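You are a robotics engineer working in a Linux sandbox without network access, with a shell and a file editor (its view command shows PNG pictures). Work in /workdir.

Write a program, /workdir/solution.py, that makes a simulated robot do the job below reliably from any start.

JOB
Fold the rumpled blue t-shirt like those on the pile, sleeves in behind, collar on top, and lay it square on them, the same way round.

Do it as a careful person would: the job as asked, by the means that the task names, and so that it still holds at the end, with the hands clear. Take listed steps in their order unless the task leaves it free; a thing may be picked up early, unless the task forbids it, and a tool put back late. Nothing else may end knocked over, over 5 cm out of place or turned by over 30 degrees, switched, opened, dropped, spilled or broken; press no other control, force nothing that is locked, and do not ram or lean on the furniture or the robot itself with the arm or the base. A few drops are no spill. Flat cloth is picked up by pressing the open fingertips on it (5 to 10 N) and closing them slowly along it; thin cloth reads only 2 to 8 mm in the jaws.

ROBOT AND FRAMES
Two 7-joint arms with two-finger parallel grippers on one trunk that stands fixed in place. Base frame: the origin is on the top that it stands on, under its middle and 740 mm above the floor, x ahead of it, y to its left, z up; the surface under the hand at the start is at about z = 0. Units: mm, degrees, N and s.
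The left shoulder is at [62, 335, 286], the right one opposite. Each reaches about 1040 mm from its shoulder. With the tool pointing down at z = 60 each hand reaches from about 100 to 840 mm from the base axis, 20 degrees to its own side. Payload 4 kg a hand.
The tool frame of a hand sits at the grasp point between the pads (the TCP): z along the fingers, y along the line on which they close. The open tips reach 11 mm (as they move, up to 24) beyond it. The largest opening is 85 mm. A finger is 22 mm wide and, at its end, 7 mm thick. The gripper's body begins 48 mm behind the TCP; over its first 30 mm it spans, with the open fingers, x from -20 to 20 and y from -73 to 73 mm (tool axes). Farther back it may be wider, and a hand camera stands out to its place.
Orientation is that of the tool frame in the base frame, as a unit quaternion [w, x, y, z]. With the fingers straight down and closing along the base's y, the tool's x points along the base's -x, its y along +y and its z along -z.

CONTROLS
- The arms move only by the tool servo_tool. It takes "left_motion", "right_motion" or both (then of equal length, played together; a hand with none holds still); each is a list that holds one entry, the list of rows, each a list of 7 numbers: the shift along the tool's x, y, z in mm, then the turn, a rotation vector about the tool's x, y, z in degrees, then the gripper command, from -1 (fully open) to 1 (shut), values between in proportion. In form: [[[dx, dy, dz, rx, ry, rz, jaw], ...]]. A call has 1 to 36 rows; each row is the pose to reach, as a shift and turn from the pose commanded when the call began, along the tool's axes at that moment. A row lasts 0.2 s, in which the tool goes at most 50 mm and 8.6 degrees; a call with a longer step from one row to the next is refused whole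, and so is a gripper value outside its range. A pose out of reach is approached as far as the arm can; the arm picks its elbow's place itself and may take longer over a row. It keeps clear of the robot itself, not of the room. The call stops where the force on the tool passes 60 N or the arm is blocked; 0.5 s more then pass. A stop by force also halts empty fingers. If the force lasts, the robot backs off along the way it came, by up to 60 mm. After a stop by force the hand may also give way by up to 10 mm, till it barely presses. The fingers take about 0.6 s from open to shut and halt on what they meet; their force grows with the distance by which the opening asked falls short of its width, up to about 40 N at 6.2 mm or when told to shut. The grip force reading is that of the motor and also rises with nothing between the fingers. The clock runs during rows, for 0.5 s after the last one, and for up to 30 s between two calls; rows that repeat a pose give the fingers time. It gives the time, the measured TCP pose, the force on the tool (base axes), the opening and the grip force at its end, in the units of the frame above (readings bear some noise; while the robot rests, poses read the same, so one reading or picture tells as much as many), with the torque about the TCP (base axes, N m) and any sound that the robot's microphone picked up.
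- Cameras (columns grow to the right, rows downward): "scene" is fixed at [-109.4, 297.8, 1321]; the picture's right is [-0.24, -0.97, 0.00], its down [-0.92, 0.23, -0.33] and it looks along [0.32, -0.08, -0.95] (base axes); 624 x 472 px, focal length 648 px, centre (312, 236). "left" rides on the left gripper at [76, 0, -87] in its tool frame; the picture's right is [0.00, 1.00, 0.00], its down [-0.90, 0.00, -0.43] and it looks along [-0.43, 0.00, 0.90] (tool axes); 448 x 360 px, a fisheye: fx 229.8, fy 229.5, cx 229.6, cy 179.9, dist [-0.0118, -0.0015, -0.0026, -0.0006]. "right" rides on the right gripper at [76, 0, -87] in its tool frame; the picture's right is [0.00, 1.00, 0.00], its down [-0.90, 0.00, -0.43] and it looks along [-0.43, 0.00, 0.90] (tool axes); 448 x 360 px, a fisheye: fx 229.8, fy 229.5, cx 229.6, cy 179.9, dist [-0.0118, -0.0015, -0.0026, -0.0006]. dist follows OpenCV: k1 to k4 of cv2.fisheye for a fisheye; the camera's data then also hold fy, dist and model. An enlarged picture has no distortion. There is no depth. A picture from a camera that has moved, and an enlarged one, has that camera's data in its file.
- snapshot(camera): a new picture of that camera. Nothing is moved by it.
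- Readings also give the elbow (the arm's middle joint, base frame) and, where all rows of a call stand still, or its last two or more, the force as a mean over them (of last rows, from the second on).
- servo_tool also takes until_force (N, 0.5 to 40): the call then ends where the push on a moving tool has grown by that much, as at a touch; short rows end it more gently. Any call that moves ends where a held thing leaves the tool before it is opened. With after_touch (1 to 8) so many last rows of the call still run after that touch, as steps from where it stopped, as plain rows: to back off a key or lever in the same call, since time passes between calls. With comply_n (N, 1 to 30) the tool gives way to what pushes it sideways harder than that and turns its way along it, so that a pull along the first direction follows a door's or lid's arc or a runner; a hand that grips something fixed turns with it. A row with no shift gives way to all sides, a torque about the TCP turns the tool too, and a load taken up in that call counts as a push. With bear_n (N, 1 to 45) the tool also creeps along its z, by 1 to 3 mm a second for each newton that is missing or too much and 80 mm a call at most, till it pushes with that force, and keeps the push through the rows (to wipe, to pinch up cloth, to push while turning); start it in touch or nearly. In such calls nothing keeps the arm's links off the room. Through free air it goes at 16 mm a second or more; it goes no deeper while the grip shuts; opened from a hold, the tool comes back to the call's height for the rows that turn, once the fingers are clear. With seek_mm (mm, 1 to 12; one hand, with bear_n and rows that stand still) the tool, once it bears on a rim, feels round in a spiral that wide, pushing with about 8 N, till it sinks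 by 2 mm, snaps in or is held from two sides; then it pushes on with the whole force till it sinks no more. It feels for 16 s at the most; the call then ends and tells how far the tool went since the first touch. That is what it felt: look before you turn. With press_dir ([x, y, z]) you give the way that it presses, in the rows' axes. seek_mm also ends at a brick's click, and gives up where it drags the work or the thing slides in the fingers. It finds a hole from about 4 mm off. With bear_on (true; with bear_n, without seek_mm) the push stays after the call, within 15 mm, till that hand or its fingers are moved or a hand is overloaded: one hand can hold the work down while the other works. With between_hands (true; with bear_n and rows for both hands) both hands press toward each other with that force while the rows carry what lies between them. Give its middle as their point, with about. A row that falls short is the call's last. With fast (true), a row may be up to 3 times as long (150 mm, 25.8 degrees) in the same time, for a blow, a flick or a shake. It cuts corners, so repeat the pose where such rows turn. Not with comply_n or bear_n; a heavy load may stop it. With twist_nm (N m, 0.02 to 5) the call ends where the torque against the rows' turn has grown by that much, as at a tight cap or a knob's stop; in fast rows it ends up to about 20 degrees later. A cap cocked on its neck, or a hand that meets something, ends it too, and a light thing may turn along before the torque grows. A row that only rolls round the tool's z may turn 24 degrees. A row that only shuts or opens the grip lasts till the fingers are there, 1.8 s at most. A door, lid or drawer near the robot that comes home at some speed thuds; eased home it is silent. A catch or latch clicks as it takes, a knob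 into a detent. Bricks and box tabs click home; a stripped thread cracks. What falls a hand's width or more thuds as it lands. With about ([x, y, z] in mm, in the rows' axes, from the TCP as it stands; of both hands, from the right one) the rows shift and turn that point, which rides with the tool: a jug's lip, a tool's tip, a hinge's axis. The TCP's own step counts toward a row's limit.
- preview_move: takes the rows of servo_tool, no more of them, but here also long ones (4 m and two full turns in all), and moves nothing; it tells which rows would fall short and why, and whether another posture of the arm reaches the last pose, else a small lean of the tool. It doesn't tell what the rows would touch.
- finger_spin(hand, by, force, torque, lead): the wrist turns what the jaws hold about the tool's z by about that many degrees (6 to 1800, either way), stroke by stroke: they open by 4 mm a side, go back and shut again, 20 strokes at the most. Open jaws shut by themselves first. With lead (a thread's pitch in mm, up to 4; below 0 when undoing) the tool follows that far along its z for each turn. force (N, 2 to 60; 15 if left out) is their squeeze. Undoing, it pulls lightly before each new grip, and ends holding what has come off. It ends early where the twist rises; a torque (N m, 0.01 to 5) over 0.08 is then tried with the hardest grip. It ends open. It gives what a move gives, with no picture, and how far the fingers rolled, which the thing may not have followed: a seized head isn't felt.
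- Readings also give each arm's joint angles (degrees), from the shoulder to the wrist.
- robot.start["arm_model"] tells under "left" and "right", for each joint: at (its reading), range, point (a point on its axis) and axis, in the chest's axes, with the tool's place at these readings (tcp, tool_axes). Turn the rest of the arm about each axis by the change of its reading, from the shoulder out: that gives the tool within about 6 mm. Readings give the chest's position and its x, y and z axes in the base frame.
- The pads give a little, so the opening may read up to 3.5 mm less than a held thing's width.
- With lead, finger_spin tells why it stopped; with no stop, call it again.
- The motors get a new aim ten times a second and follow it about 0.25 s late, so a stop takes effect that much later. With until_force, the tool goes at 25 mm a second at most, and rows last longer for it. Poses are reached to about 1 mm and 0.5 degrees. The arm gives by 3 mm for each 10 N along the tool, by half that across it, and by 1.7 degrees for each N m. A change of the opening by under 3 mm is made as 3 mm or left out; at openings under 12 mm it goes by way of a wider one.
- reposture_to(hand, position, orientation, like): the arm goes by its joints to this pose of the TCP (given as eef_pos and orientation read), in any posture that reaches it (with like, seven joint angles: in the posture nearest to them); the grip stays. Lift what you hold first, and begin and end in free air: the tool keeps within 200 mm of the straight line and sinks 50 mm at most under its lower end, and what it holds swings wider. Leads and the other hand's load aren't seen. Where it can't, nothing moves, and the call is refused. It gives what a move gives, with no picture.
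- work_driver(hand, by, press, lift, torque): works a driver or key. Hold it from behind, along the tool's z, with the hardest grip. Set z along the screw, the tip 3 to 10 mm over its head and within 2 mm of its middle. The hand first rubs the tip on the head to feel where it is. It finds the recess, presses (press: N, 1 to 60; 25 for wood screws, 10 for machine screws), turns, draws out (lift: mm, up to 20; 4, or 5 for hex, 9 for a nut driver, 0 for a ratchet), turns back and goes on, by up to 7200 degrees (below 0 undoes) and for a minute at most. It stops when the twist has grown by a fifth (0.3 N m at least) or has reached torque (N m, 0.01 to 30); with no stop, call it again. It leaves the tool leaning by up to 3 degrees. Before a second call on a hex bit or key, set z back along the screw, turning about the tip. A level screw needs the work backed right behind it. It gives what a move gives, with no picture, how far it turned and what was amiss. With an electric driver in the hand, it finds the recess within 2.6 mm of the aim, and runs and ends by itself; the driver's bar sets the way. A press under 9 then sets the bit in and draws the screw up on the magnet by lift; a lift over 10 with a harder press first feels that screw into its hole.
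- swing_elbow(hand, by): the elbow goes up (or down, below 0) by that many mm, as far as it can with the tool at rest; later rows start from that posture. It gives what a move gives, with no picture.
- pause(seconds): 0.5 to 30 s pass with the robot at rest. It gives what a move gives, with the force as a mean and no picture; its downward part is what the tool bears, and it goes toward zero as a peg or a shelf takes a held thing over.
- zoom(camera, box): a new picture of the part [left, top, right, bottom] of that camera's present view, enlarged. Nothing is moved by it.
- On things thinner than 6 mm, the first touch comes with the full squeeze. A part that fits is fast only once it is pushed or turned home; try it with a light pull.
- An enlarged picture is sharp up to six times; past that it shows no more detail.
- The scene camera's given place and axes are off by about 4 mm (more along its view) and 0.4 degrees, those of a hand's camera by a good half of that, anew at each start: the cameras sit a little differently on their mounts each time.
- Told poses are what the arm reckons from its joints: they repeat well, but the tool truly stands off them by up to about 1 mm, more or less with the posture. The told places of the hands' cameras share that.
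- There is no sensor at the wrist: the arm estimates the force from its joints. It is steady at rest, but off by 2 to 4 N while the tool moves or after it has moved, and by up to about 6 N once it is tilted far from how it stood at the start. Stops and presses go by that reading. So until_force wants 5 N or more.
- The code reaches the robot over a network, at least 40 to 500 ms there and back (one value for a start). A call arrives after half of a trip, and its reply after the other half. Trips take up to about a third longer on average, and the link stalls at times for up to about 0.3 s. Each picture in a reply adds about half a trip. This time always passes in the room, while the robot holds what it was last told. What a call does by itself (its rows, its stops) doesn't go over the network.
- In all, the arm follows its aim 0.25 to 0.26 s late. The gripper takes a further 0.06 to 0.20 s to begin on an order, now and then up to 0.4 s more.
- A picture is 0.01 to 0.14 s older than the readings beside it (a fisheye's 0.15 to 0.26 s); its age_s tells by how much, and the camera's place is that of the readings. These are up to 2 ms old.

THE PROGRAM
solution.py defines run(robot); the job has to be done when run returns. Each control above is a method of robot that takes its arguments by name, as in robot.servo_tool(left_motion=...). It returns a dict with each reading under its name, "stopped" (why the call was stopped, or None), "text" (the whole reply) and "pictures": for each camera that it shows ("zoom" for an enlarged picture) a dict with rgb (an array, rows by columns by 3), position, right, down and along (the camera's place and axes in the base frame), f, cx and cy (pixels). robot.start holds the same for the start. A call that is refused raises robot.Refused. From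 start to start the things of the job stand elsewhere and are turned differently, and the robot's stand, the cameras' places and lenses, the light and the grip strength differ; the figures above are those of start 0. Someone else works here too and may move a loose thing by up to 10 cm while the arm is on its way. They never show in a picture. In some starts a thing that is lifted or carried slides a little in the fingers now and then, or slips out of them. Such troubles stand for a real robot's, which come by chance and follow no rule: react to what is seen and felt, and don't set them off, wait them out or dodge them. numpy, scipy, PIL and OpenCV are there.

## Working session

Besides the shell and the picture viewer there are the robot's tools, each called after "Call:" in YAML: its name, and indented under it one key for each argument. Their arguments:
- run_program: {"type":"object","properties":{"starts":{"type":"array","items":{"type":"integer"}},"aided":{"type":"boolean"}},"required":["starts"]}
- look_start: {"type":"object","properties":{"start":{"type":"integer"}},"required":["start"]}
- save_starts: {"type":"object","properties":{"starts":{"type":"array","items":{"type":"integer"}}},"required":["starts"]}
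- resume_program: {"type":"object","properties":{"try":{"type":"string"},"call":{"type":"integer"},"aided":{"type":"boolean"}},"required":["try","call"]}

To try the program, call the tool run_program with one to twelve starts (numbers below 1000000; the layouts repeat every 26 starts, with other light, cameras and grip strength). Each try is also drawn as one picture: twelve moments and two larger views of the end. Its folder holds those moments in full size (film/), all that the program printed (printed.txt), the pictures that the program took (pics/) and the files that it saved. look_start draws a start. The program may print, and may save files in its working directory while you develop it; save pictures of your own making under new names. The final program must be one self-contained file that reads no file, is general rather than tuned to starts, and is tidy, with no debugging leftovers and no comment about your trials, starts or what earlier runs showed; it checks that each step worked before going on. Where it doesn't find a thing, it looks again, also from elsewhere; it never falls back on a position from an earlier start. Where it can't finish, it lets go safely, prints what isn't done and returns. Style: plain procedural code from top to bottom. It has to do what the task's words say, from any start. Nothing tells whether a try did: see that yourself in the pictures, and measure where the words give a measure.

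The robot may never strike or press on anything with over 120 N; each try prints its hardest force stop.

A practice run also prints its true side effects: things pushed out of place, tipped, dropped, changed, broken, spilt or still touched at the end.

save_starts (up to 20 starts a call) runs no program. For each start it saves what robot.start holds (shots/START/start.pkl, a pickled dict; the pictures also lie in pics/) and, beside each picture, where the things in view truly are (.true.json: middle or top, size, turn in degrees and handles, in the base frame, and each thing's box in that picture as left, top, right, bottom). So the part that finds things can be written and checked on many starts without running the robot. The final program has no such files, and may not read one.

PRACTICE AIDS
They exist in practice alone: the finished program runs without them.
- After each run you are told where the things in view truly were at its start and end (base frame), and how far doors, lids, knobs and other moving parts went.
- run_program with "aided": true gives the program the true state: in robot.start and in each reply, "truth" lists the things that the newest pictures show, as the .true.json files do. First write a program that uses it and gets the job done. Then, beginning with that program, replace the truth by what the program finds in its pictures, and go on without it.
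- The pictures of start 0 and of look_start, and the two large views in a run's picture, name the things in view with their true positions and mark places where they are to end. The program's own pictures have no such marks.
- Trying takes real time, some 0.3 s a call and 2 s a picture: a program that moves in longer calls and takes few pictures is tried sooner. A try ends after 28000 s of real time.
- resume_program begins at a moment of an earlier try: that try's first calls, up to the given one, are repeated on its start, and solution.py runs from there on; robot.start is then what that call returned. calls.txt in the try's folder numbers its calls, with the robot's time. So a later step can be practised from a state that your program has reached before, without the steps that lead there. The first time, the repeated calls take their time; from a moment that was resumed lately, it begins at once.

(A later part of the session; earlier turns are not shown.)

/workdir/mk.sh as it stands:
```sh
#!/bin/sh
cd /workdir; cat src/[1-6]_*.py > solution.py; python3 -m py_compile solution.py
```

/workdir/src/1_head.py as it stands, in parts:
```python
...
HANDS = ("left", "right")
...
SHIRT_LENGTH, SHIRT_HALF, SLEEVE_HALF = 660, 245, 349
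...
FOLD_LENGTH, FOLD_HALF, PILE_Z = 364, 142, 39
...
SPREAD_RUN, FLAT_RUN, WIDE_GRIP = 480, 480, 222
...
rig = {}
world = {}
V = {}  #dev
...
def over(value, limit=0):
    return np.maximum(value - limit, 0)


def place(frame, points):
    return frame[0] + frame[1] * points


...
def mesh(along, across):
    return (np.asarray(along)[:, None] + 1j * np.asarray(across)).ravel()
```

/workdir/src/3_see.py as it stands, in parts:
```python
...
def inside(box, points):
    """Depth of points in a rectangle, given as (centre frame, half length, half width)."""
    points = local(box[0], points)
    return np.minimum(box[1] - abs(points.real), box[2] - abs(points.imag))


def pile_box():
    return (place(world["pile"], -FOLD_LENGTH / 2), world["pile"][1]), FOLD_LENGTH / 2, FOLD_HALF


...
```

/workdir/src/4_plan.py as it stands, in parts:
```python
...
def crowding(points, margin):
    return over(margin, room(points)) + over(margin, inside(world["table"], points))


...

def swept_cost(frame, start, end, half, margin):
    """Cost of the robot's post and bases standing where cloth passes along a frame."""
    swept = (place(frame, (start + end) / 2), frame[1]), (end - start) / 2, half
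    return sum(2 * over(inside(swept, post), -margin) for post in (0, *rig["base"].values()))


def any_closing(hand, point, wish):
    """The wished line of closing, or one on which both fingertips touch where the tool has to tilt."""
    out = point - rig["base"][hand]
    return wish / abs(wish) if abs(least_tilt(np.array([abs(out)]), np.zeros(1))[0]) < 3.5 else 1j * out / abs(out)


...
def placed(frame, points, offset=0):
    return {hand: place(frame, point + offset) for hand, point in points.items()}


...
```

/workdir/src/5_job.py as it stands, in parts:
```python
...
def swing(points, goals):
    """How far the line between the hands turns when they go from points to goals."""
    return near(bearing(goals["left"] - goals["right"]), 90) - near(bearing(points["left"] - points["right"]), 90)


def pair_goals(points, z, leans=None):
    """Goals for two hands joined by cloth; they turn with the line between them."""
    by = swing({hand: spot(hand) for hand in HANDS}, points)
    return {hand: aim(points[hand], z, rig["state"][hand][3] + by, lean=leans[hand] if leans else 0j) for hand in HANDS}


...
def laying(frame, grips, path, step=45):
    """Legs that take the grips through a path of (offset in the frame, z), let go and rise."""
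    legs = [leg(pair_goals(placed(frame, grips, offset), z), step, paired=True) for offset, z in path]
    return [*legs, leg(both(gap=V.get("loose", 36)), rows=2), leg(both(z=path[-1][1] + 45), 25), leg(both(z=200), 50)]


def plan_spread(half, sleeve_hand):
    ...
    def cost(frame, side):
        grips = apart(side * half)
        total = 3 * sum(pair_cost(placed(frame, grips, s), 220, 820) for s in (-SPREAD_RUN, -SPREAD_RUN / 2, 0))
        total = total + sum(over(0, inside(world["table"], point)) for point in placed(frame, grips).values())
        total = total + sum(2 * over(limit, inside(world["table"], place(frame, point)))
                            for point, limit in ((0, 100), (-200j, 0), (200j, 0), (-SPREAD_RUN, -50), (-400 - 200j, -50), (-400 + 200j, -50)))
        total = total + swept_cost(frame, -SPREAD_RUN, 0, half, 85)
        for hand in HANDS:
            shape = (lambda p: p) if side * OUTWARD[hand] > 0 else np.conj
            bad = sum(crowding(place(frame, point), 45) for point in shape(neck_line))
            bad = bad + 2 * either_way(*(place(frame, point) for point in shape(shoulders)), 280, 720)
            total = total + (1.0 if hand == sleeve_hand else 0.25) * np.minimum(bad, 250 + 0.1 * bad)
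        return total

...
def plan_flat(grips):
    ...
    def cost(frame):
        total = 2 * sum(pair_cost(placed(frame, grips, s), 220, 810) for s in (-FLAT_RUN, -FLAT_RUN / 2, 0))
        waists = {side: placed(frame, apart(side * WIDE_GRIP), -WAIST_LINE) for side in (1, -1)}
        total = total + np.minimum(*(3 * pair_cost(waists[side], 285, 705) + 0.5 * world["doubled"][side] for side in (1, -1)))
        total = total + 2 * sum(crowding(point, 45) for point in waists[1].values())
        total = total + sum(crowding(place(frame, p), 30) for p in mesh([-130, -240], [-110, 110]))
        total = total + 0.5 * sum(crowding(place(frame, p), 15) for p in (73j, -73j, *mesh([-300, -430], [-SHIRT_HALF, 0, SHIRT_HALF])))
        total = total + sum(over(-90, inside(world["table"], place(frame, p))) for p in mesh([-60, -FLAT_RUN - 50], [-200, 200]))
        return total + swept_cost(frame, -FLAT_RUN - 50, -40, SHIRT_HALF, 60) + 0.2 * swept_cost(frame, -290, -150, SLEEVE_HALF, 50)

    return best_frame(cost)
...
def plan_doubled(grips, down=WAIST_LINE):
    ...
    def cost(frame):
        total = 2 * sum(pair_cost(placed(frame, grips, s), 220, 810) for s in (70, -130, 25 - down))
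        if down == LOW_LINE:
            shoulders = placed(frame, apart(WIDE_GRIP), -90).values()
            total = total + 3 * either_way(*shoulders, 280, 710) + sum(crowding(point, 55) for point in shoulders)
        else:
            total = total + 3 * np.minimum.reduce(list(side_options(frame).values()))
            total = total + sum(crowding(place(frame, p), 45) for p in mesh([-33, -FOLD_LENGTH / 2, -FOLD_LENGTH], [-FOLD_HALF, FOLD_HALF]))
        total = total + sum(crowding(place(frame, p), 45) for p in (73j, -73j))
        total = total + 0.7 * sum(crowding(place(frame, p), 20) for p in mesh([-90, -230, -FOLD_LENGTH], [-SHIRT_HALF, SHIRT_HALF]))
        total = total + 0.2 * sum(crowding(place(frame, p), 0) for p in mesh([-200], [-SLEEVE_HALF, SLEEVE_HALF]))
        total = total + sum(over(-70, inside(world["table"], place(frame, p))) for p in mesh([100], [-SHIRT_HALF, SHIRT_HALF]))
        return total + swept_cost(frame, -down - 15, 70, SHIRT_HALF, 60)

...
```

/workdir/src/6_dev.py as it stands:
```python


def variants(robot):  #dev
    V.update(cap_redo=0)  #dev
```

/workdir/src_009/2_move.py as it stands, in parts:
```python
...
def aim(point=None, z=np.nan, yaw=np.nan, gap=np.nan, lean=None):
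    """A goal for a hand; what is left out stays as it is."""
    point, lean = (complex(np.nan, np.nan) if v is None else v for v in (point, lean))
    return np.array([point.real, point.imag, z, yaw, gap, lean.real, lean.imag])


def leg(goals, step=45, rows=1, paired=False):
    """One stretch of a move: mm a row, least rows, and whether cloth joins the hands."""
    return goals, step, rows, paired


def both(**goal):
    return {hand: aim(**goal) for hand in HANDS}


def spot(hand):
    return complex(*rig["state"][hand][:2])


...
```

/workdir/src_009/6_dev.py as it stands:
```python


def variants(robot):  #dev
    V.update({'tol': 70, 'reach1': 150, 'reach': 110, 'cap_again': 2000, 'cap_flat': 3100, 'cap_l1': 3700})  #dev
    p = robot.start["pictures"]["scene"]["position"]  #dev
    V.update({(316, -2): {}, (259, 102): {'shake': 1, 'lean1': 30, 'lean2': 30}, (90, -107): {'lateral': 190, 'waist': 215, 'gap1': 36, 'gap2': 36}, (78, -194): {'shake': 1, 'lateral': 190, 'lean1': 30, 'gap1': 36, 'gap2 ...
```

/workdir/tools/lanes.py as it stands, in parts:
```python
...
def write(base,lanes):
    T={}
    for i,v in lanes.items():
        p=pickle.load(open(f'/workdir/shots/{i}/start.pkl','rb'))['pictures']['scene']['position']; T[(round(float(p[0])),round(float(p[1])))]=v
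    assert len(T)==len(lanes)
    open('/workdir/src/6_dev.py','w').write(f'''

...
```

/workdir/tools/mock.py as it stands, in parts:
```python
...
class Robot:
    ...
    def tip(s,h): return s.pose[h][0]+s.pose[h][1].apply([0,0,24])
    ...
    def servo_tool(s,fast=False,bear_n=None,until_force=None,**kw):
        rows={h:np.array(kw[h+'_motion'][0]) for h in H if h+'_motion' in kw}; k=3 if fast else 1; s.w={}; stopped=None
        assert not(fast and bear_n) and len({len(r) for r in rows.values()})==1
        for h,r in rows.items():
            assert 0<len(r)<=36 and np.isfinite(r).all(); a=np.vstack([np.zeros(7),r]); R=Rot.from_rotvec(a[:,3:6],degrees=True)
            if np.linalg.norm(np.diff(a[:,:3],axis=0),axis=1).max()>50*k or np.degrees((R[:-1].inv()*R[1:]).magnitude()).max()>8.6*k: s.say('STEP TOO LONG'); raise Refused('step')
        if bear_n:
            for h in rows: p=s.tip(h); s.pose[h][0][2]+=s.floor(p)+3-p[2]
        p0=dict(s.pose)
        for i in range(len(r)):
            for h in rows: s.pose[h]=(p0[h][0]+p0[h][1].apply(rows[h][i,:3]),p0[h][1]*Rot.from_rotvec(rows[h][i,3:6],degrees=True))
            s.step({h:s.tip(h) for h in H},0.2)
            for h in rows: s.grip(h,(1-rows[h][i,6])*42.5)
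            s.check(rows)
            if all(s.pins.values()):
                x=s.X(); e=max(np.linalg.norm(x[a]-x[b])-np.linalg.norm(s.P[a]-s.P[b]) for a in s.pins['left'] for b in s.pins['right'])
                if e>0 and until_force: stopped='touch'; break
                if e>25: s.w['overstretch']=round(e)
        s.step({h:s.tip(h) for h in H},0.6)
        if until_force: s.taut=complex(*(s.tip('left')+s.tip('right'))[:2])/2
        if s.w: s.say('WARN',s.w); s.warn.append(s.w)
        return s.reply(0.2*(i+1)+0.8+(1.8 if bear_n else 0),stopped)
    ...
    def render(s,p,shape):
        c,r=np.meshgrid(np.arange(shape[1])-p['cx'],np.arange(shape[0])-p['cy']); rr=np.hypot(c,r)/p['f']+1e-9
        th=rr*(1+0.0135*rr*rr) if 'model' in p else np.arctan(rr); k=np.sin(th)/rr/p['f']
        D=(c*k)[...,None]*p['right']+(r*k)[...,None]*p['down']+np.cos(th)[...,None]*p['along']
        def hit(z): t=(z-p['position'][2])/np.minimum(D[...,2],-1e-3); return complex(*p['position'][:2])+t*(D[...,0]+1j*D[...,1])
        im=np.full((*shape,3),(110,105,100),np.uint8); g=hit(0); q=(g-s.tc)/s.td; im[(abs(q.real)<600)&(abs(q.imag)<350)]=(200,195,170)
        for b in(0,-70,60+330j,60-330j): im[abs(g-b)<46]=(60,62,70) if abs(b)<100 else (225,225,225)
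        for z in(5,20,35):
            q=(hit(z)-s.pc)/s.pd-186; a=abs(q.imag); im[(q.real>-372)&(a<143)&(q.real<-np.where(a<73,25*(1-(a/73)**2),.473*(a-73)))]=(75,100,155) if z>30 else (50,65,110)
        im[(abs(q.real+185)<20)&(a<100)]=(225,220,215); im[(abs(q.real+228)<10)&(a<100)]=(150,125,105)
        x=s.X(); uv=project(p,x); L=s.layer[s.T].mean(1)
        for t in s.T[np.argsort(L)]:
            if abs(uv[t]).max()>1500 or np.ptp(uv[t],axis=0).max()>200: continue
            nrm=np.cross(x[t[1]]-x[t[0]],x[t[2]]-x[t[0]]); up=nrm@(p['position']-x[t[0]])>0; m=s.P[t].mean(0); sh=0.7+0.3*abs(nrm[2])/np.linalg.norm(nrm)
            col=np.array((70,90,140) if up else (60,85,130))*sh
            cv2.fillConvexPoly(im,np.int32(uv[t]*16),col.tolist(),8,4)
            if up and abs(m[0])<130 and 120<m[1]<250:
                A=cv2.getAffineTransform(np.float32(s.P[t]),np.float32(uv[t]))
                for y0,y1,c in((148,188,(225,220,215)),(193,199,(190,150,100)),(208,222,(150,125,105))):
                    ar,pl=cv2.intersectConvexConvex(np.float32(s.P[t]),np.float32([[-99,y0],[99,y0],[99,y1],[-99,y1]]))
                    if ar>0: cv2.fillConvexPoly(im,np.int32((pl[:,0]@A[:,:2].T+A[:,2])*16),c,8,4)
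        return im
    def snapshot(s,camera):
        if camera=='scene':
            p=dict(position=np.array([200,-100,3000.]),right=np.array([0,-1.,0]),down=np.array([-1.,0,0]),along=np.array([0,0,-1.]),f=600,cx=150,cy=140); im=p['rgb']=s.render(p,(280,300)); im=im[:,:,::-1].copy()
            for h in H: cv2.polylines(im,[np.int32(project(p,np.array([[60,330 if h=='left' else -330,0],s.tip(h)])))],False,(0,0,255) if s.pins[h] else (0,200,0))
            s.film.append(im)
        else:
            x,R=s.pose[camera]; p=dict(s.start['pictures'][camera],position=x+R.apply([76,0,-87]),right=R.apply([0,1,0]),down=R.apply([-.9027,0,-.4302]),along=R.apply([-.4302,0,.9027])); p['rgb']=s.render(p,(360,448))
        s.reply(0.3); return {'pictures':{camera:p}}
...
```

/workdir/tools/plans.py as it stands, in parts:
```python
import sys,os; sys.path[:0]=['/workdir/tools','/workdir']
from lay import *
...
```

View /workdir/view/a.png

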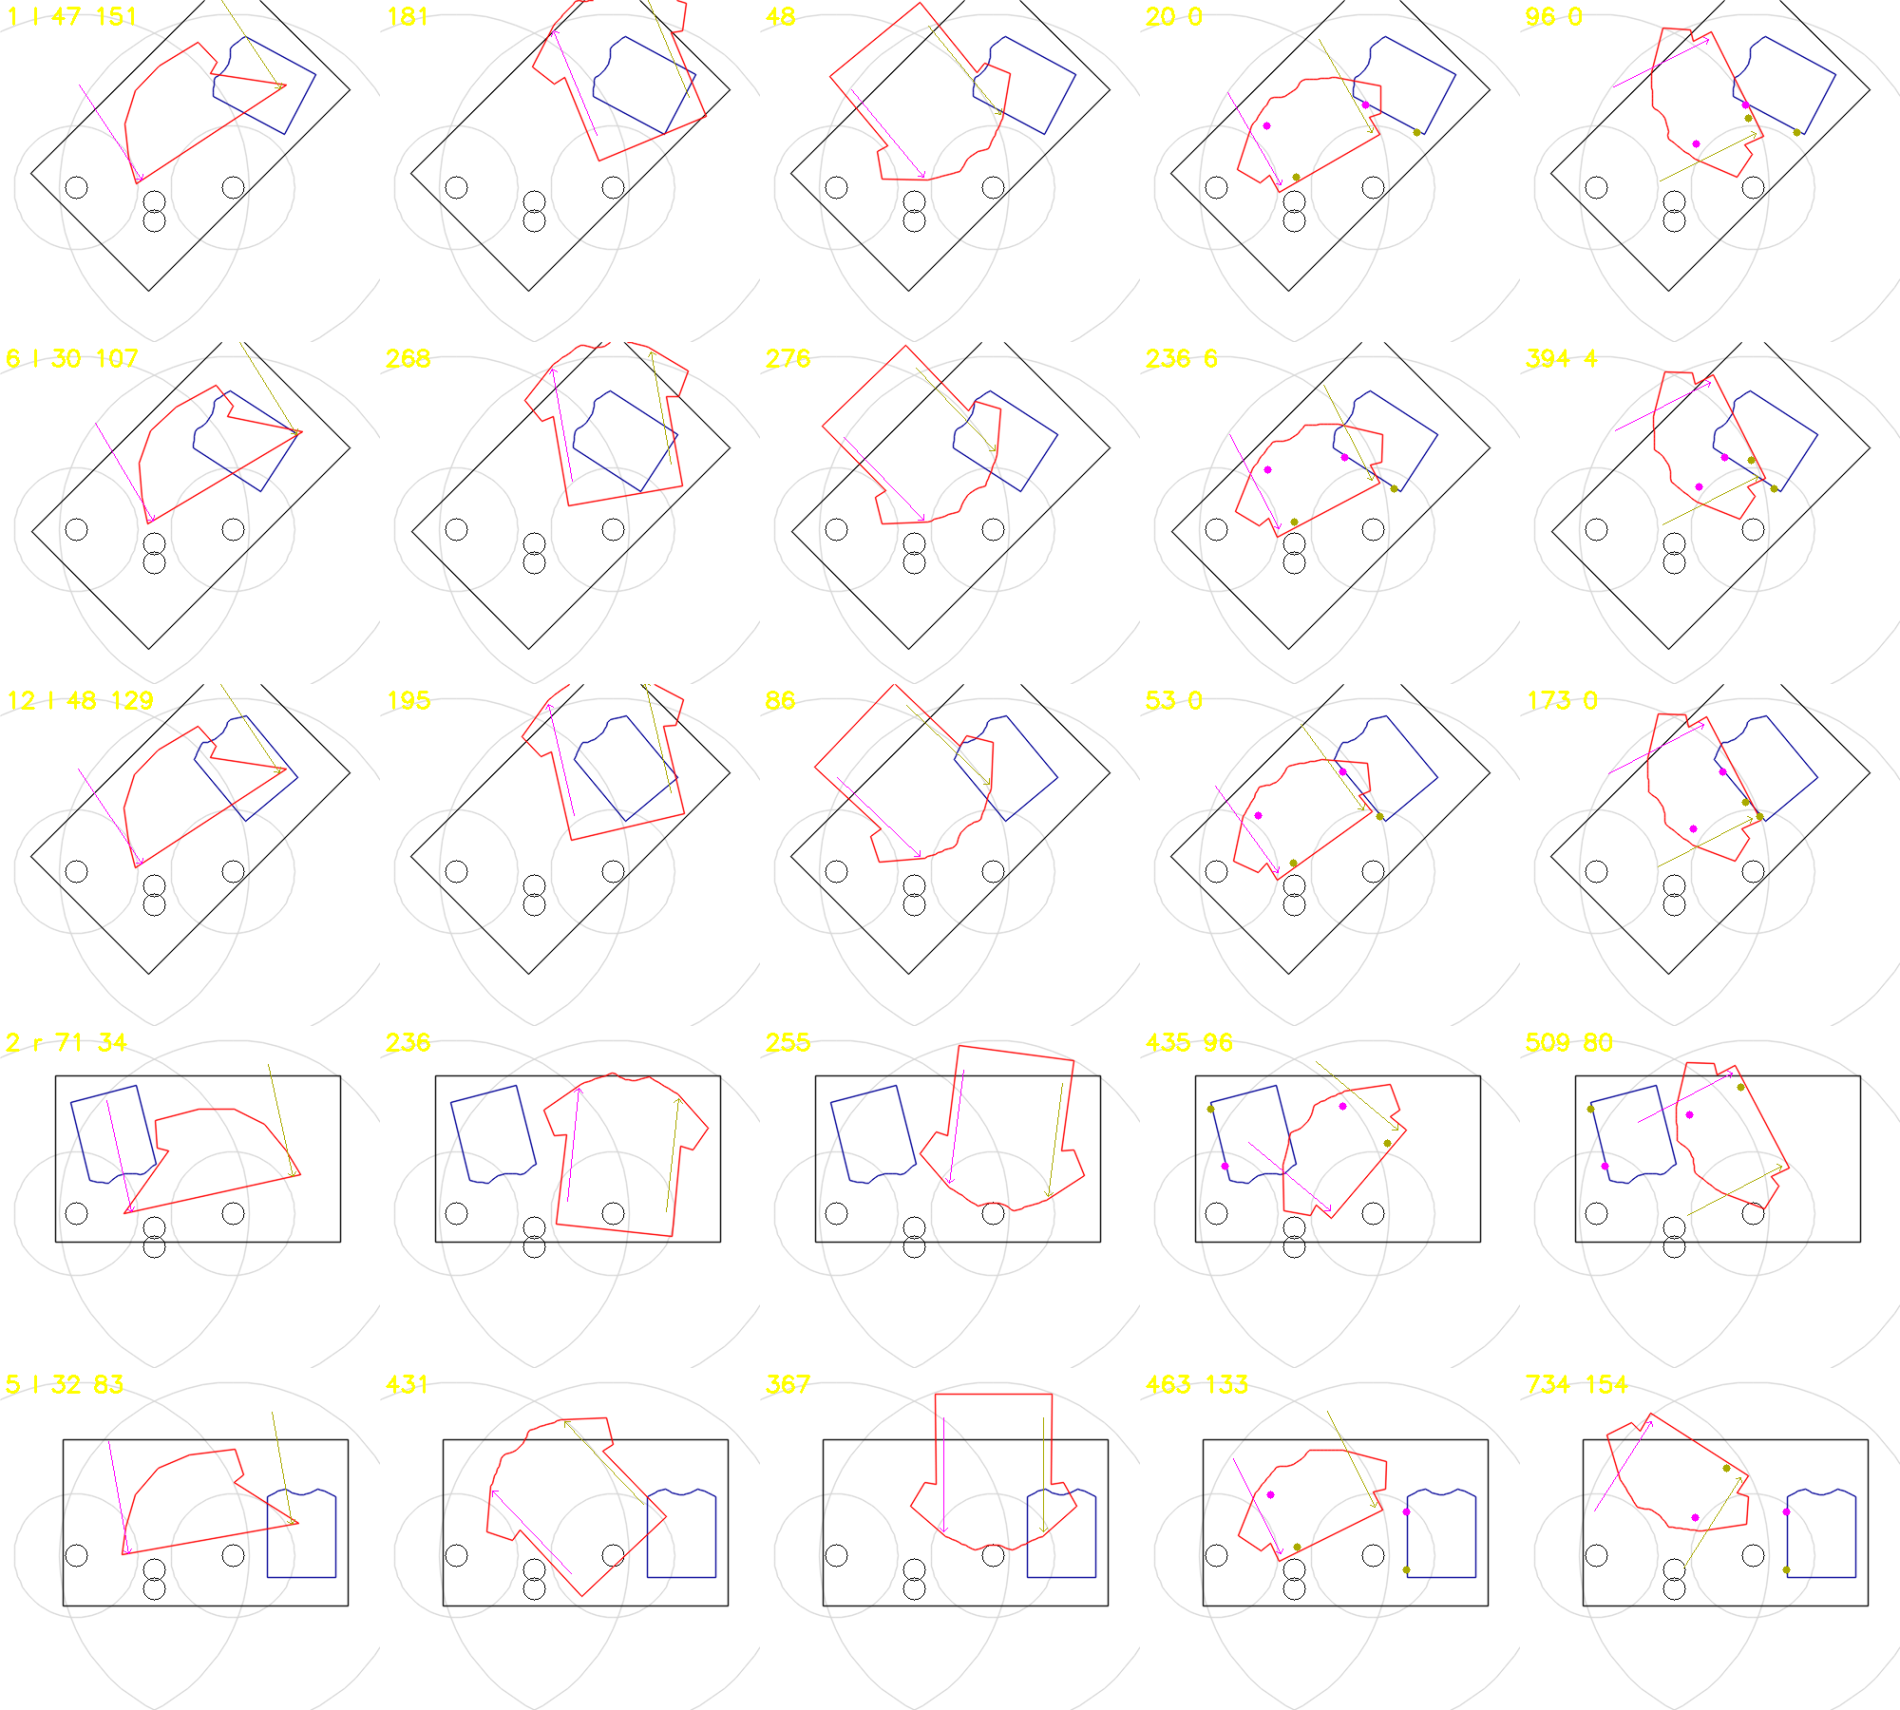

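```bash
cd /workdir; cat > tools/ed.py <<'E'
H,M,SEE,P,J=['/workdir/src/'+x for x in('1_head.py','2_move.py','3_see.py','4_plan.py','5_job.py')]
def sub(f,a,b,n=1):
    s=open(f).read(); assert s.count(a)>=1,(f,a); assert n!=1 or s.count(a)==1,(f,a,s.count(a)); open(f,'w').write(s.replace(a,b))
def cut(f,a,b,new):
    s=open(f).read(); i=s.index(a); j=s.index(b,i+1) if b else len(s); open(f,'w').write(s[:i]+new+s[j:])
E
python3 - <<'E'
import sys; sys.path[:0]=['/workdir/tools']
from ed import *
cut(P,'def swept_cost(','def any_closing(','''def covered(frame, start, end, half, margin, points):
    """Cost of points that are under a strip of cloth along a frame, or within margin of it."""
    strip = (place(frame, (start + end) / 2), frame[1]), (end - start) / 2, half
    return sum(over(inside(strip, point), -margin) for point in points)


def swept_cost(*strip):
    return 2 * covered(*strip, (0, *rig["base"].values()))


def pile_cost(*strip):
    return covered(*strip, place(world["pile"], np.r_[mesh([-33, -FOLD_LENGTH], [-FOLD_HALF, FOLD_HALF]), -FOLD_LENGTH / 2, 0]))


''')
sub(J,'''        total = total + swept_cost(frame, -SPREAD_RUN, 0, half, 85)
''','''        total = total + swept_cost(frame, -SPREAD_RUN, 0, half, 85) + 120 * over(frame[1].real)
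''')
sub(J,'''        return total + swept_cost(frame, -FLAT_RUN - 50, -40, SHIRT_HALF, 60) + 0.2 * swept_cost(frame, -290, -150, SLEEVE_HALF, 50)
''','''        total = total + pile_cost(frame, -SHIRT_LENGTH, -40, SHIRT_HALF, 10)
        return total + swept_cost(frame, 40 - SHIRT_LENGTH, -40, SHIRT_HALF, 60) + 0.2 * swept_cost(frame, -290, -150, SLEEVE_HALF, 50)
''')
sub(J,'''        total = total + sum(crowding(place(frame, p), 45) for p in (73j, -73j))
''','''        total = total + sum(crowding(place(frame, p), 25) for p in (73j, -73j)) + 2 * pile_cost(frame, -down - 15, -20, SHIRT_HALF, 20)
''')
sub(J,'''    legs = [leg(pair_goals(placed(frame, grips, offset), z), step, paired=True) for offset, z in path]
    return [*legs, leg(both(gap=V.get("loose", 36)), rows=2), leg(both(z=path[-1][1] + 45), 25), leg(both(z=200), 50)]''','''    legs = [leg(pair_goals(placed(frame, grips, offset), z), step, paired=True) for offset, z in path]
    return [*legs, leg(both(gap=V.get("loose", 36)), rows=2), leg(both(z=path[-1][1] + 50), 25), leg(both(z=200), 50)]''')
sub(J,'''def pair_goals(points, z, leans=None):
    """Goals for two hands joined by cloth; they turn with the line between them."""
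    by = swing({hand: spot(hand) for hand in HANDS}, points)
    return {hand: aim(points[hand], z, rig["state"][hand][3] + by, lean=leans[hand] if leans else 0j) for hand in HANDS}''','''def pair_goals(points, z):
    """Goals for two hands joined by cloth; they turn with the line between them, and stay above the pile."""
    by = swing({hand: spot(hand) for hand in HANDS}, points)
    lowest = {hand: (PILE_Z + 10) * (inside(pile_box(), points[hand]) > -25) for hand in HANDS}
    return {hand: aim(points[hand], max(z, lowest[hand]), rig["state"][hand][3] + by, lean=0j) for hand in HANDS}''')
E
./mk.sh;  OMP_NUM_THREADS=1 python3 tools/plans.py 1 6 12 2 20
```

```text
1 0.8
6 0.8
12 0.8
2 0.7
20 0.7
```

View /workdir/view/a.png

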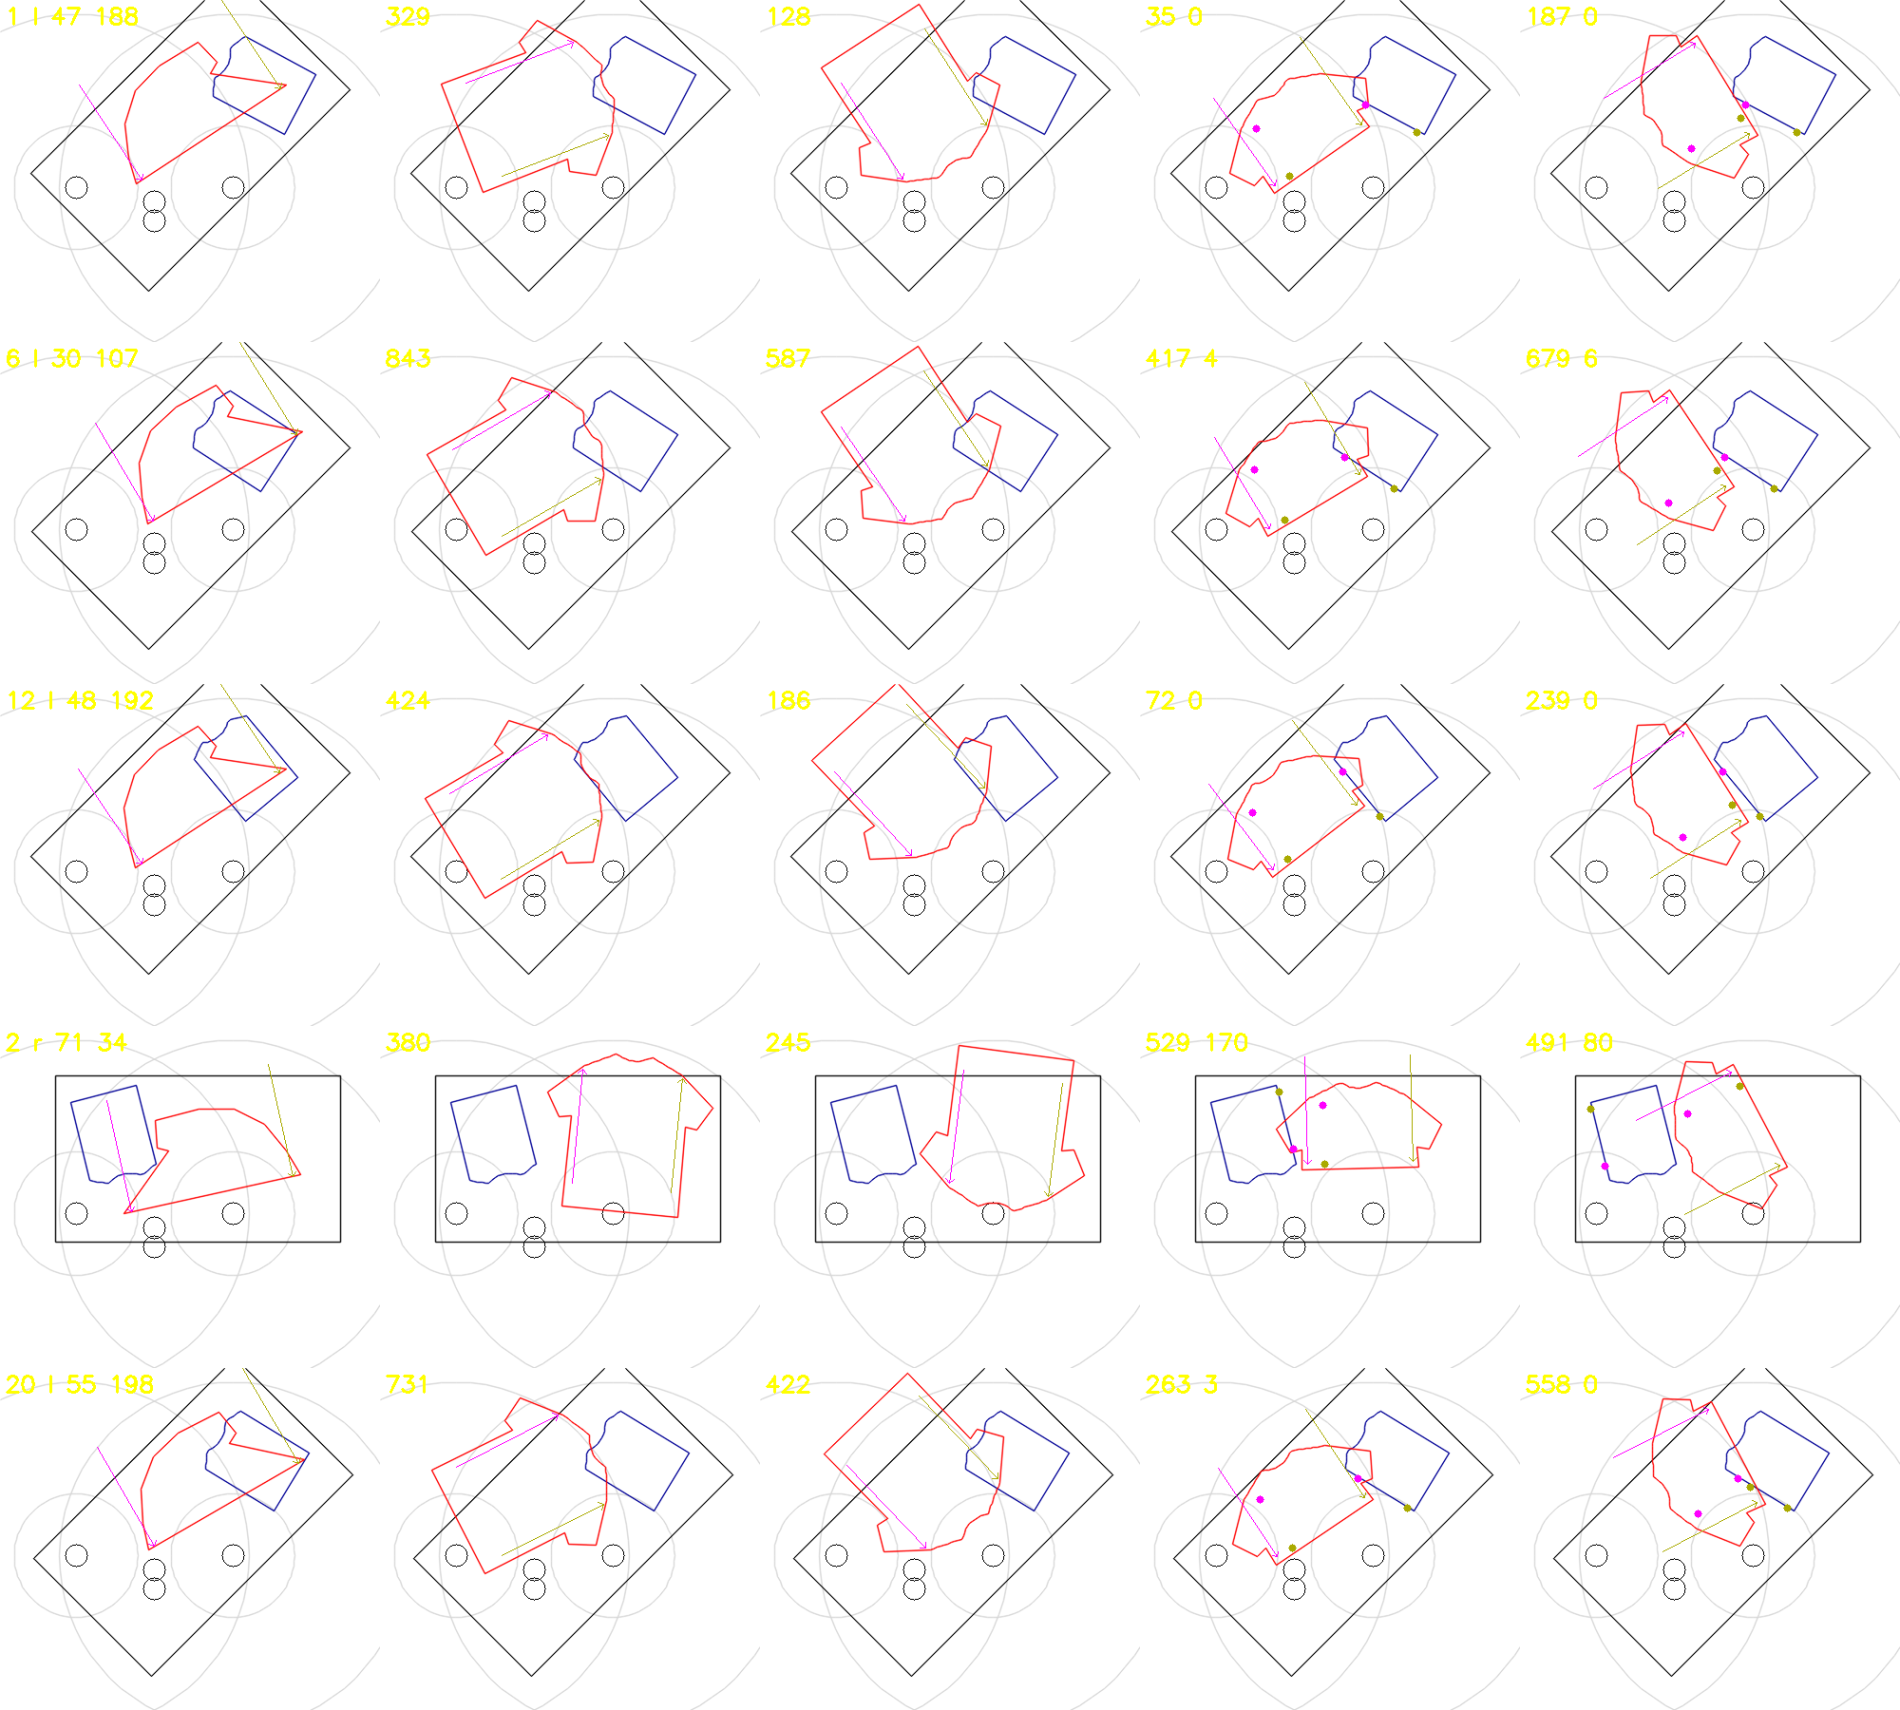

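```bash
cd /workdir; python3 - <<'E'
import sys; sys.path[:0]=['/workdir/tools']
from ed import *
f='tools/mock.py'
sub(f,'((148,188,(225,220,215)),(193,199,(190,150,100)),(208,222,(150,125,105)))','((156,196,(225,220,215)),(201,207,(190,150,100)),(216,230,(150,125,105)))')
sub(f,'    def snapshot(s,camera):','    def zoom(s,camera,box): pass\n    def snapshot(s,camera):')
sub(f,"        if until_force: s.taut=complex","        if until_force and np.linalg.norm(s.tip('left')-s.tip('right'))>570: s.taut=complex")
E
sed -i 's/V.update(cap_redo=0)/V.update(cap_redo=0, tol=70, skew=10, cap_again=70)/' src/6_dev.py; ./mk.sh; OMP_NUM_THREADS=1 IDEAL=1 timeout 550 python3 tools/mock.py 1 2 6 12; for i in 1 2 6 12; do grep -v "^  [0-9]" /tmp/mock/$i/log.txt | cut -c1-170 | tail -32; done
```

```text
1 t=312.4 real=56 along -4 -28 across -58 55 spread 3 flat 2 L1 2 L2 1 trouble 0 {'off table': -100, 'overstretch': 25, 'mast left': 83, 'arms': 7, 'ik right': -151}
2 t=158.2 real=24 along 12 -11 across -14 24 spread 1 flat 1 L1 1 L2 1 trouble 0 {'off table': -98, 'arms': 40}
6 t=201.6 real=31 along -173 5 across 46 -21 spread 2 flat 1 L1 1 L2 1 trouble 0 {'off table': -100, 'overstretch': 29, 'mast right': 81}
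12 t=247.8 real=42 along -3 -39 across -9 47 spread 2 flat 2 L1 2 L2 1 trouble 0 {'off table': -100, 'ik left': -401}
taut 442 from 439, grips 439
print [376,-44]@119.8 1375 [-21,21] [-99,98] 0.32
yoke [96,-110]@-179.2 miss 10.4 next 10.5 filled 1.00 dip 16 chord 143 [[-65,-109],[-72,87]] [-289,-53]
print [376,-44]@119.8 1375 [-21,21] [-99,98] 0.32
expected doubled [298,98]@121.0 None ('[14,2]', np.float64(-1.2))
ends [346,346,346,346,346,346,346,346,346,346,0,0,346,346,346,347,347,347,347,346]
lengths 346 skew 0.0 [246,245]
pile [501,-440]@61.8 miss 4.5 0.31
side fold [289,109]@119.8 1 left cost 11 [[198,-32],[321,-247]] to [581,-292]@61.8 [[413,-290],[296,-507]]
   MOCK WARN {'arms': 78}
   MOCK grip left [[165.0, 88.0], [165.0, 603.0]]
   MOCK grip right [[165.0, 317.0]]
   MOCK WARN {'arms': 78}
   MOCK WARN {'arms': 94}
   OFF left [4,-7,0] 0.5 []
   OFF right [-4,7,0] 0.3 []
taut 250 from 247, grips 247
   MOCK WARN {'ik right': -151, 'arms': 7}
final None
   MOCK WARN {'ik right': -26}
Traceback (most recent call last):
  File "/workdir/solution.py", line 1166, in run
    job()
    ~~~^^
  File "/workdir/solution.py", line 1145, in job
    cap("redo")  #dev
    ~~~^^^^^^^^
  File "/workdir/solution.py", line 1127, in cap
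    if time.time() - rig["t0"] > V.get("cap_" + name, 1e9): raise TimeoutError("CAP")  #dev
                                                            ^^^^^^^^^^^^^^^^^^^^^^^^^
TimeoutError: CAP

taut 443 from 440, grips 440
print [373,-178]@115.9 1368 [-21,21] [-99,99] 0.12
yoke [194,-414]@-105.7 miss 10.0 next 12.6 filled 1.00 dip 25 chord 78 [[-24,-110],[-42,100]] [-276,118]
print [373,-178]@115.9 1368 [-21,21] [-99,99] 0.12
expected doubled [304,-40]@117.5 None ('[21,-3]', np.float64(-1.6))
ends [342,343,347,346,346,346,345,346,345,346,347,346,347,346,348,346,348,346,348,346]
lengths 346 skew 0.3 [242,246]
pile [373,169]@-166.3 miss 5.1 0.30
side fold [297,-20]@116.0 -1 left cost 75 [[464,-24],[573,-246]] to [209,129]@-166.3 [[249,292],[489,350]]
   MOCK WARN {'arms': 127}
   MOCK grip left [[-148.0, 60.0], [-165.0, 603.0]]
   MOCK grip right [[-132.0, 317.0]]
   MOCK WARN {'arms': 128}
   MOCK WARN {'arms': 117}
   OFF left [2,-4,0] 0.0 []
   OFF right [-2,4,0] 0.2 []
taut 258 from 247, grips 247
   MOCK WARN {'arms': 40}
print [379,194]@-161.2 1266 [-22,21] [-93,89] -0.32
final ('[-19,-9]', np.float64(5.1))
Traceback (most recent call last):
  File "/workdir/solution.py", line 1166, in run
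    job()
    ~~~^^
  File "/workdir/solution.py", line 1145, in job
    cap("redo")  #dev
    ~~~^^^^^^^^
  File "/workdir/solution.py", line 1127, in cap
    if time.time() - rig["t0"] > V.get("cap_" + name, 1e9): raise TimeoutError("CAP")  #dev
                                                            ^^^^^^^^^^^^^^^^^^^^^^^^^
TimeoutError: CAP

   MOCK grip left [[-214.0, 517.0], [-214.0, 346.0]]
   MOCK grip right [[214.0, 517.0], [214.0, 346.0]]
   OFF left [9,-13,0] 0.0 []
   OFF right [-9,13,0] 0.5 []
taut 446 from 443, grips 443
   MOCK WARN {'off table': -35, 'overstretch': 29}
   MOCK WARN {'mast right': 81, 'off table': -34, 'overstretch': 29}
print [330,46]@121.6 1395 [-21,21] [-100,98] 0.14
yoke [237,196]@121.9 miss 5.0 next 10.4 filled 1.00 dip 21 chord 148 [[-42,-126],[-31,141]] [-181,-2]
print [330,46]@121.6 1395 [-21,21] [-100,98] 0.14
expected doubled [242,188]@123.5 ('[9,0]', np.float64(-1.6)) ('[9,-1]', np.float64(-1.9))
ends [0,0,370,369,365,365,364,359,358,0,0,349,346,345,343,342,343,343,0,0]
lengths 355 skew -5.7 [227,246]
pile [446,-360]@56.1 miss 4.4 0.30
side fold [238,196]@118.9 1 left cost 33 [[145,56],[268,-167]] to [542,-216]@56.1 [[375,-198],[233,-410]]
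   MOCK grip left [[148.0, 60.0]]
   MOCK grip right [[165.0, 374.0], [165.0, 489.0]]
taut 274 from 255, grips 255
print [478,-364]@53.9 884 [-22,21] [-69,78] 0.21
final None
Traceback (most recent call last):
  File "/workdir/solution.py", line 1166, in run
    job()
    ~~~^^
  File "/workdir/solution.py", line 1145, in job
    cap("redo")  #dev
    ~~~^^^^^^^^
  File "/workdir/solution.py", line 1127, in cap
    if time.time() - rig["t0"] > V.get("cap_" + name, 1e9): raise TimeoutError("CAP")  #dev
                                                            ^^^^^^^^^^^^^^^^^^^^^^^^^
TimeoutError: CAP

taut 434 from 431, grips 431
   MOCK WARN {'ik left': -175}
yoke [279,135]@121.5 miss 1.3 next 9.5 filled 1.00 dip 21 chord 143 [[-27,-140],[-30,139]] [-184,-1]
print [372,-14]@122.4 1421 [-21,21] [-99,99] 0.26
expected doubled [280,124]@122.5 ('[10,-5]', np.float64(-1.0)) ('[10,-4]', np.float64(-0.1))
ends [344,344,346,345,345,344,346,345,345,344,346,346,345,347,347,346,348,347,347,346]
lengths 346 skew 0.4 [243,246]
pile [514,-369]@40.0 miss 4.5 0.32
side fold [279,135]@122.1 1 left cost 0 [[194,-9],[325,-218]] to [642,-261]@40.0 [[488,-197],[299,-355]]
   MOCK WARN {'ik left': -248}
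   MOCK grip left [[165.0, 603.0], [165.0, 88.0]]
   MOCK grip right [[165.0, 317.0]]
   MOCK WARN {'ik left': -191}
   MOCK WARN {'ik left': -188}
   OFF left [4,-7,0] 0.1 []
   OFF right [-4,7,0] 0.3 []
taut 250 from 247, grips 247
   MOCK WARN {'ik left': -269}
   MOCK WARN {'ik left': -401}
final None
Traceback (most recent call last):
  File "/workdir/solution.py", line 1166, in run
    job()
    ~~~^^
  File "/workdir/solution.py", line 1145, in job
    cap("redo")  #dev
    ~~~^^^^^^^^
  File "/workdir/solution.py", line 1127, in cap
    if time.time() - rig["t0"] > V.get("cap_" + name, 1e9): raise TimeoutError("CAP")  #dev
                                                            ^^^^^^^^^^^^^^^^^^^^^^^^^
TimeoutError: CAP
```

```bash
cd /workdir; grep -n -B4 -A1 "ik left" /tmp/mock/12/log.txt | cut -c1-200 | head -40; grep -n -B4 -A1 "ik right" /tmp/mock/1/log.txt | cut -c1-200 | head -20; grep -c OFF runs/009*/log.txt; grep -h OFF runs/009*/log.txt | awk '$4>3' | cut -c1-250 | head -20; for i in 1 7 8 12; do grep -o "J\[[^]]*\]" runs/009_start$i/log.txt | tr -d 'J[]' | awk -F, '{a=$3<0?-$3:$3; b=$7<0?-$7:$7; if(a>m)m=a; if(b>n)n=b} END{print m,n}'; done
```

```text
160-   OFF right [-11,11,0] 1.0 []
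161-taut 434 from 431, grips 431
162-  81 t 203.5 real 33  l[415,328,448] f[0,0,0] o5.0 J[127,-39,66,76,40,116,102] r[49,95,448] f[0,0,0] o5.0 J[59,25,-59,60,22,106,-77]
163-  82 snap scene
164:   MOCK WARN {'ik left': -175}
165-  83 t 211.8 real 34  l[428,468,393] f[0,0,0] o77.4 J[107,-39,78,80,40,105,-23] r[482,-373,393] f[0,0,0] o77.4 J[-44,26,-64,71,23,96,7]
--
174-  87 t 215.4 real 35  l[354,500,424] f[0,0,0] o85.0 J[87,-32,72,83,32,106,-38] r[513,-410,424] f[0,0,0] o85.0 J[-37,28,-54,58,23,103,-17]
175-  88 snap right
176-pile [514,-369]@40.0 miss 4.5 0.32
177-side fold [279,135]@122.1 1 left cost 0 [[194,-9],[325,-218]] to [642,-261]@40.0 [[488,-197],[299,-355]]
178:   MOCK WARN {'ik left': -248}
179-  89 t 219.9 real 35  l[194,-9,27] f[0,0,0] o50.0 J[174,-62,98,131,82,54,-78] r[325,-218,27] f[0,0,0] o50.0 J[-14,45,-53,135,71,37,27]
180-   MOCK grip left [[165.0, 603.0], [165.0, 88.0]]
181-   MOCK grip right [[165.0, 317.0]]
182:   MOCK WARN {'ik left': -191}
183-  90 t 223.7 real 36  l[194,-9,27] f[0,0,0] o5.0 J[174,-59,99,130,83,54,-87] r[325,-218,27] f[0,0,0] o5.0 J[-14,45,-53,135,71,37,27]
184:   MOCK WARN {'ik left': -188}
185-  91 t 226.7 real 36  l[358,101,561] f[0,0,0] o5.0 J[143,-11,86,60,16,105,9] r[487,-115,561] f[0,0,0] o5.0 J[-3,27,-76,41,40,110,76]
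186-  92 t 227.7 real 36 touch l[356,104,561] f[0,0,0] o5.0 J[140,-10,84,60,15,105,9] r[490,-119,561] f[0,0,0] o5.0 J[-4,27,-76,41,40,110,77]
187-   OFF left [4,-7,0] 0.1 []
188-   OFF right [-4,7,0] 0.3 []
189-taut 250 from 247, grips 247
190:   MOCK WARN {'ik left': -269}
191-  93 t 231.9 real 37  l[572,-295,575] f[0,0,0] o5.0 J[174,-42,77,63,91,49,39] r[387,-468,585] f[0,0,0] o5.0 J[-102,8,-95,57,13,105,54]
192-  94 snap scene
193:   MOCK WARN {'ik left': -401}
194-  95 t 240.2 real 40  l[564,264,331] f[0,0,0] o62.3 J[151,-54,84,67,57,108,3] r[399,-390,331] f[0,0,0] o62.3 J[-66,14,-69,95,14,80,-8]
228-   OFF right [-4,7,0] 0.3 []
229-taut 250 from 247, grips 247
230-  115 t 296.9 real 51  l[534,-342,574] f[0,0,0] o5.0 J[48,41,-27,28,25,54,56] r[421,-575,585] f[0,0,0] o5.0 J[-174,-23,-87,46,-43,114,-59]
231-  116 snap scene
232:   MOCK WARN {'ik right': -151, 'arms': 7}
233-  117 t 305.2 real 53  l[546,303,350] f[0,0,0] o66.8 J[-5,25,-14,67,6,88,17] r[426,-510,350] f[0,0,0] o66.8 J[-160,-43,-78,82,-44,104,16]
--
239-  122 zoom right
240-  123 t 309.5 real 54  l[354,500,424] f[0,0,0] o85.0 J[-28,4,2,81,0,95,0] r[553,-435,424] f[0,0,0] o85.0 J[-167,-41,-98,47,-47,116,20]
241-  124 snap right
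242-  125 zoom right
243:   MOCK WARN {'ik right': -26}
244-  126 t 311.8 real 54  l[354,500,424] f[0,0,0] o85.0 J[-28,4,2,81,0,95,0] r[506,-567,424] f[0,0,0] o85.0 J[-174,-46,-80,56,-55,116,44]
runs/009_start1/log.txt:18
runs/009_start11/log.txt:10
runs/009_start12/log.txt:14
runs/009_start13/log.txt:9
runs/009_start16/log.txt:11
runs/009_start17/log.txt:6
runs/009_start18/log.txt:0
runs/009_start2/log.txt:11
runs/009_start25/log.txt:11
runs/009_start4/log.txt:6
runs/009_start7/log.txt:11
runs/009_start8/log.txt:14
   OFF right [-23,42,1] 3.7 ["stopped in row 10 (left hand): the force on the tool changed by as much as was asked; the commanded pose now lies on the row's line, as far along as the tool got"]
   OFF right [-20,38,2] 3.5 ["stopped in row 11 (left hand): the force on the tool changed by as much as was asked; the commanded pose now lies on the row's line, as far along as the tool got"]
   OFF left [-98,19,-274] 26.2 ['left hand out of reach, approached as far as the arm can: row 17 (row 17: joint 4 at its end (1 is at the shoulder); short by 40.0 mm and 3.0 degrees)']
   OFF right [82,761,-296] 41.5 ['left hand out of reach, approached as far as the arm can: row 17 (row 17: joint 4 at its end (1 is at the shoulder); short by 40.0 mm and 3.0 degrees)']
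   OFF right [-25,44,1] 4.2 ["stopped in row 10 (right hand): the force on the tool changed by as much as was asked; the commanded pose now lies on the row's line, as far along as the tool got"]
84 135
81 141
63 135
93 135
```

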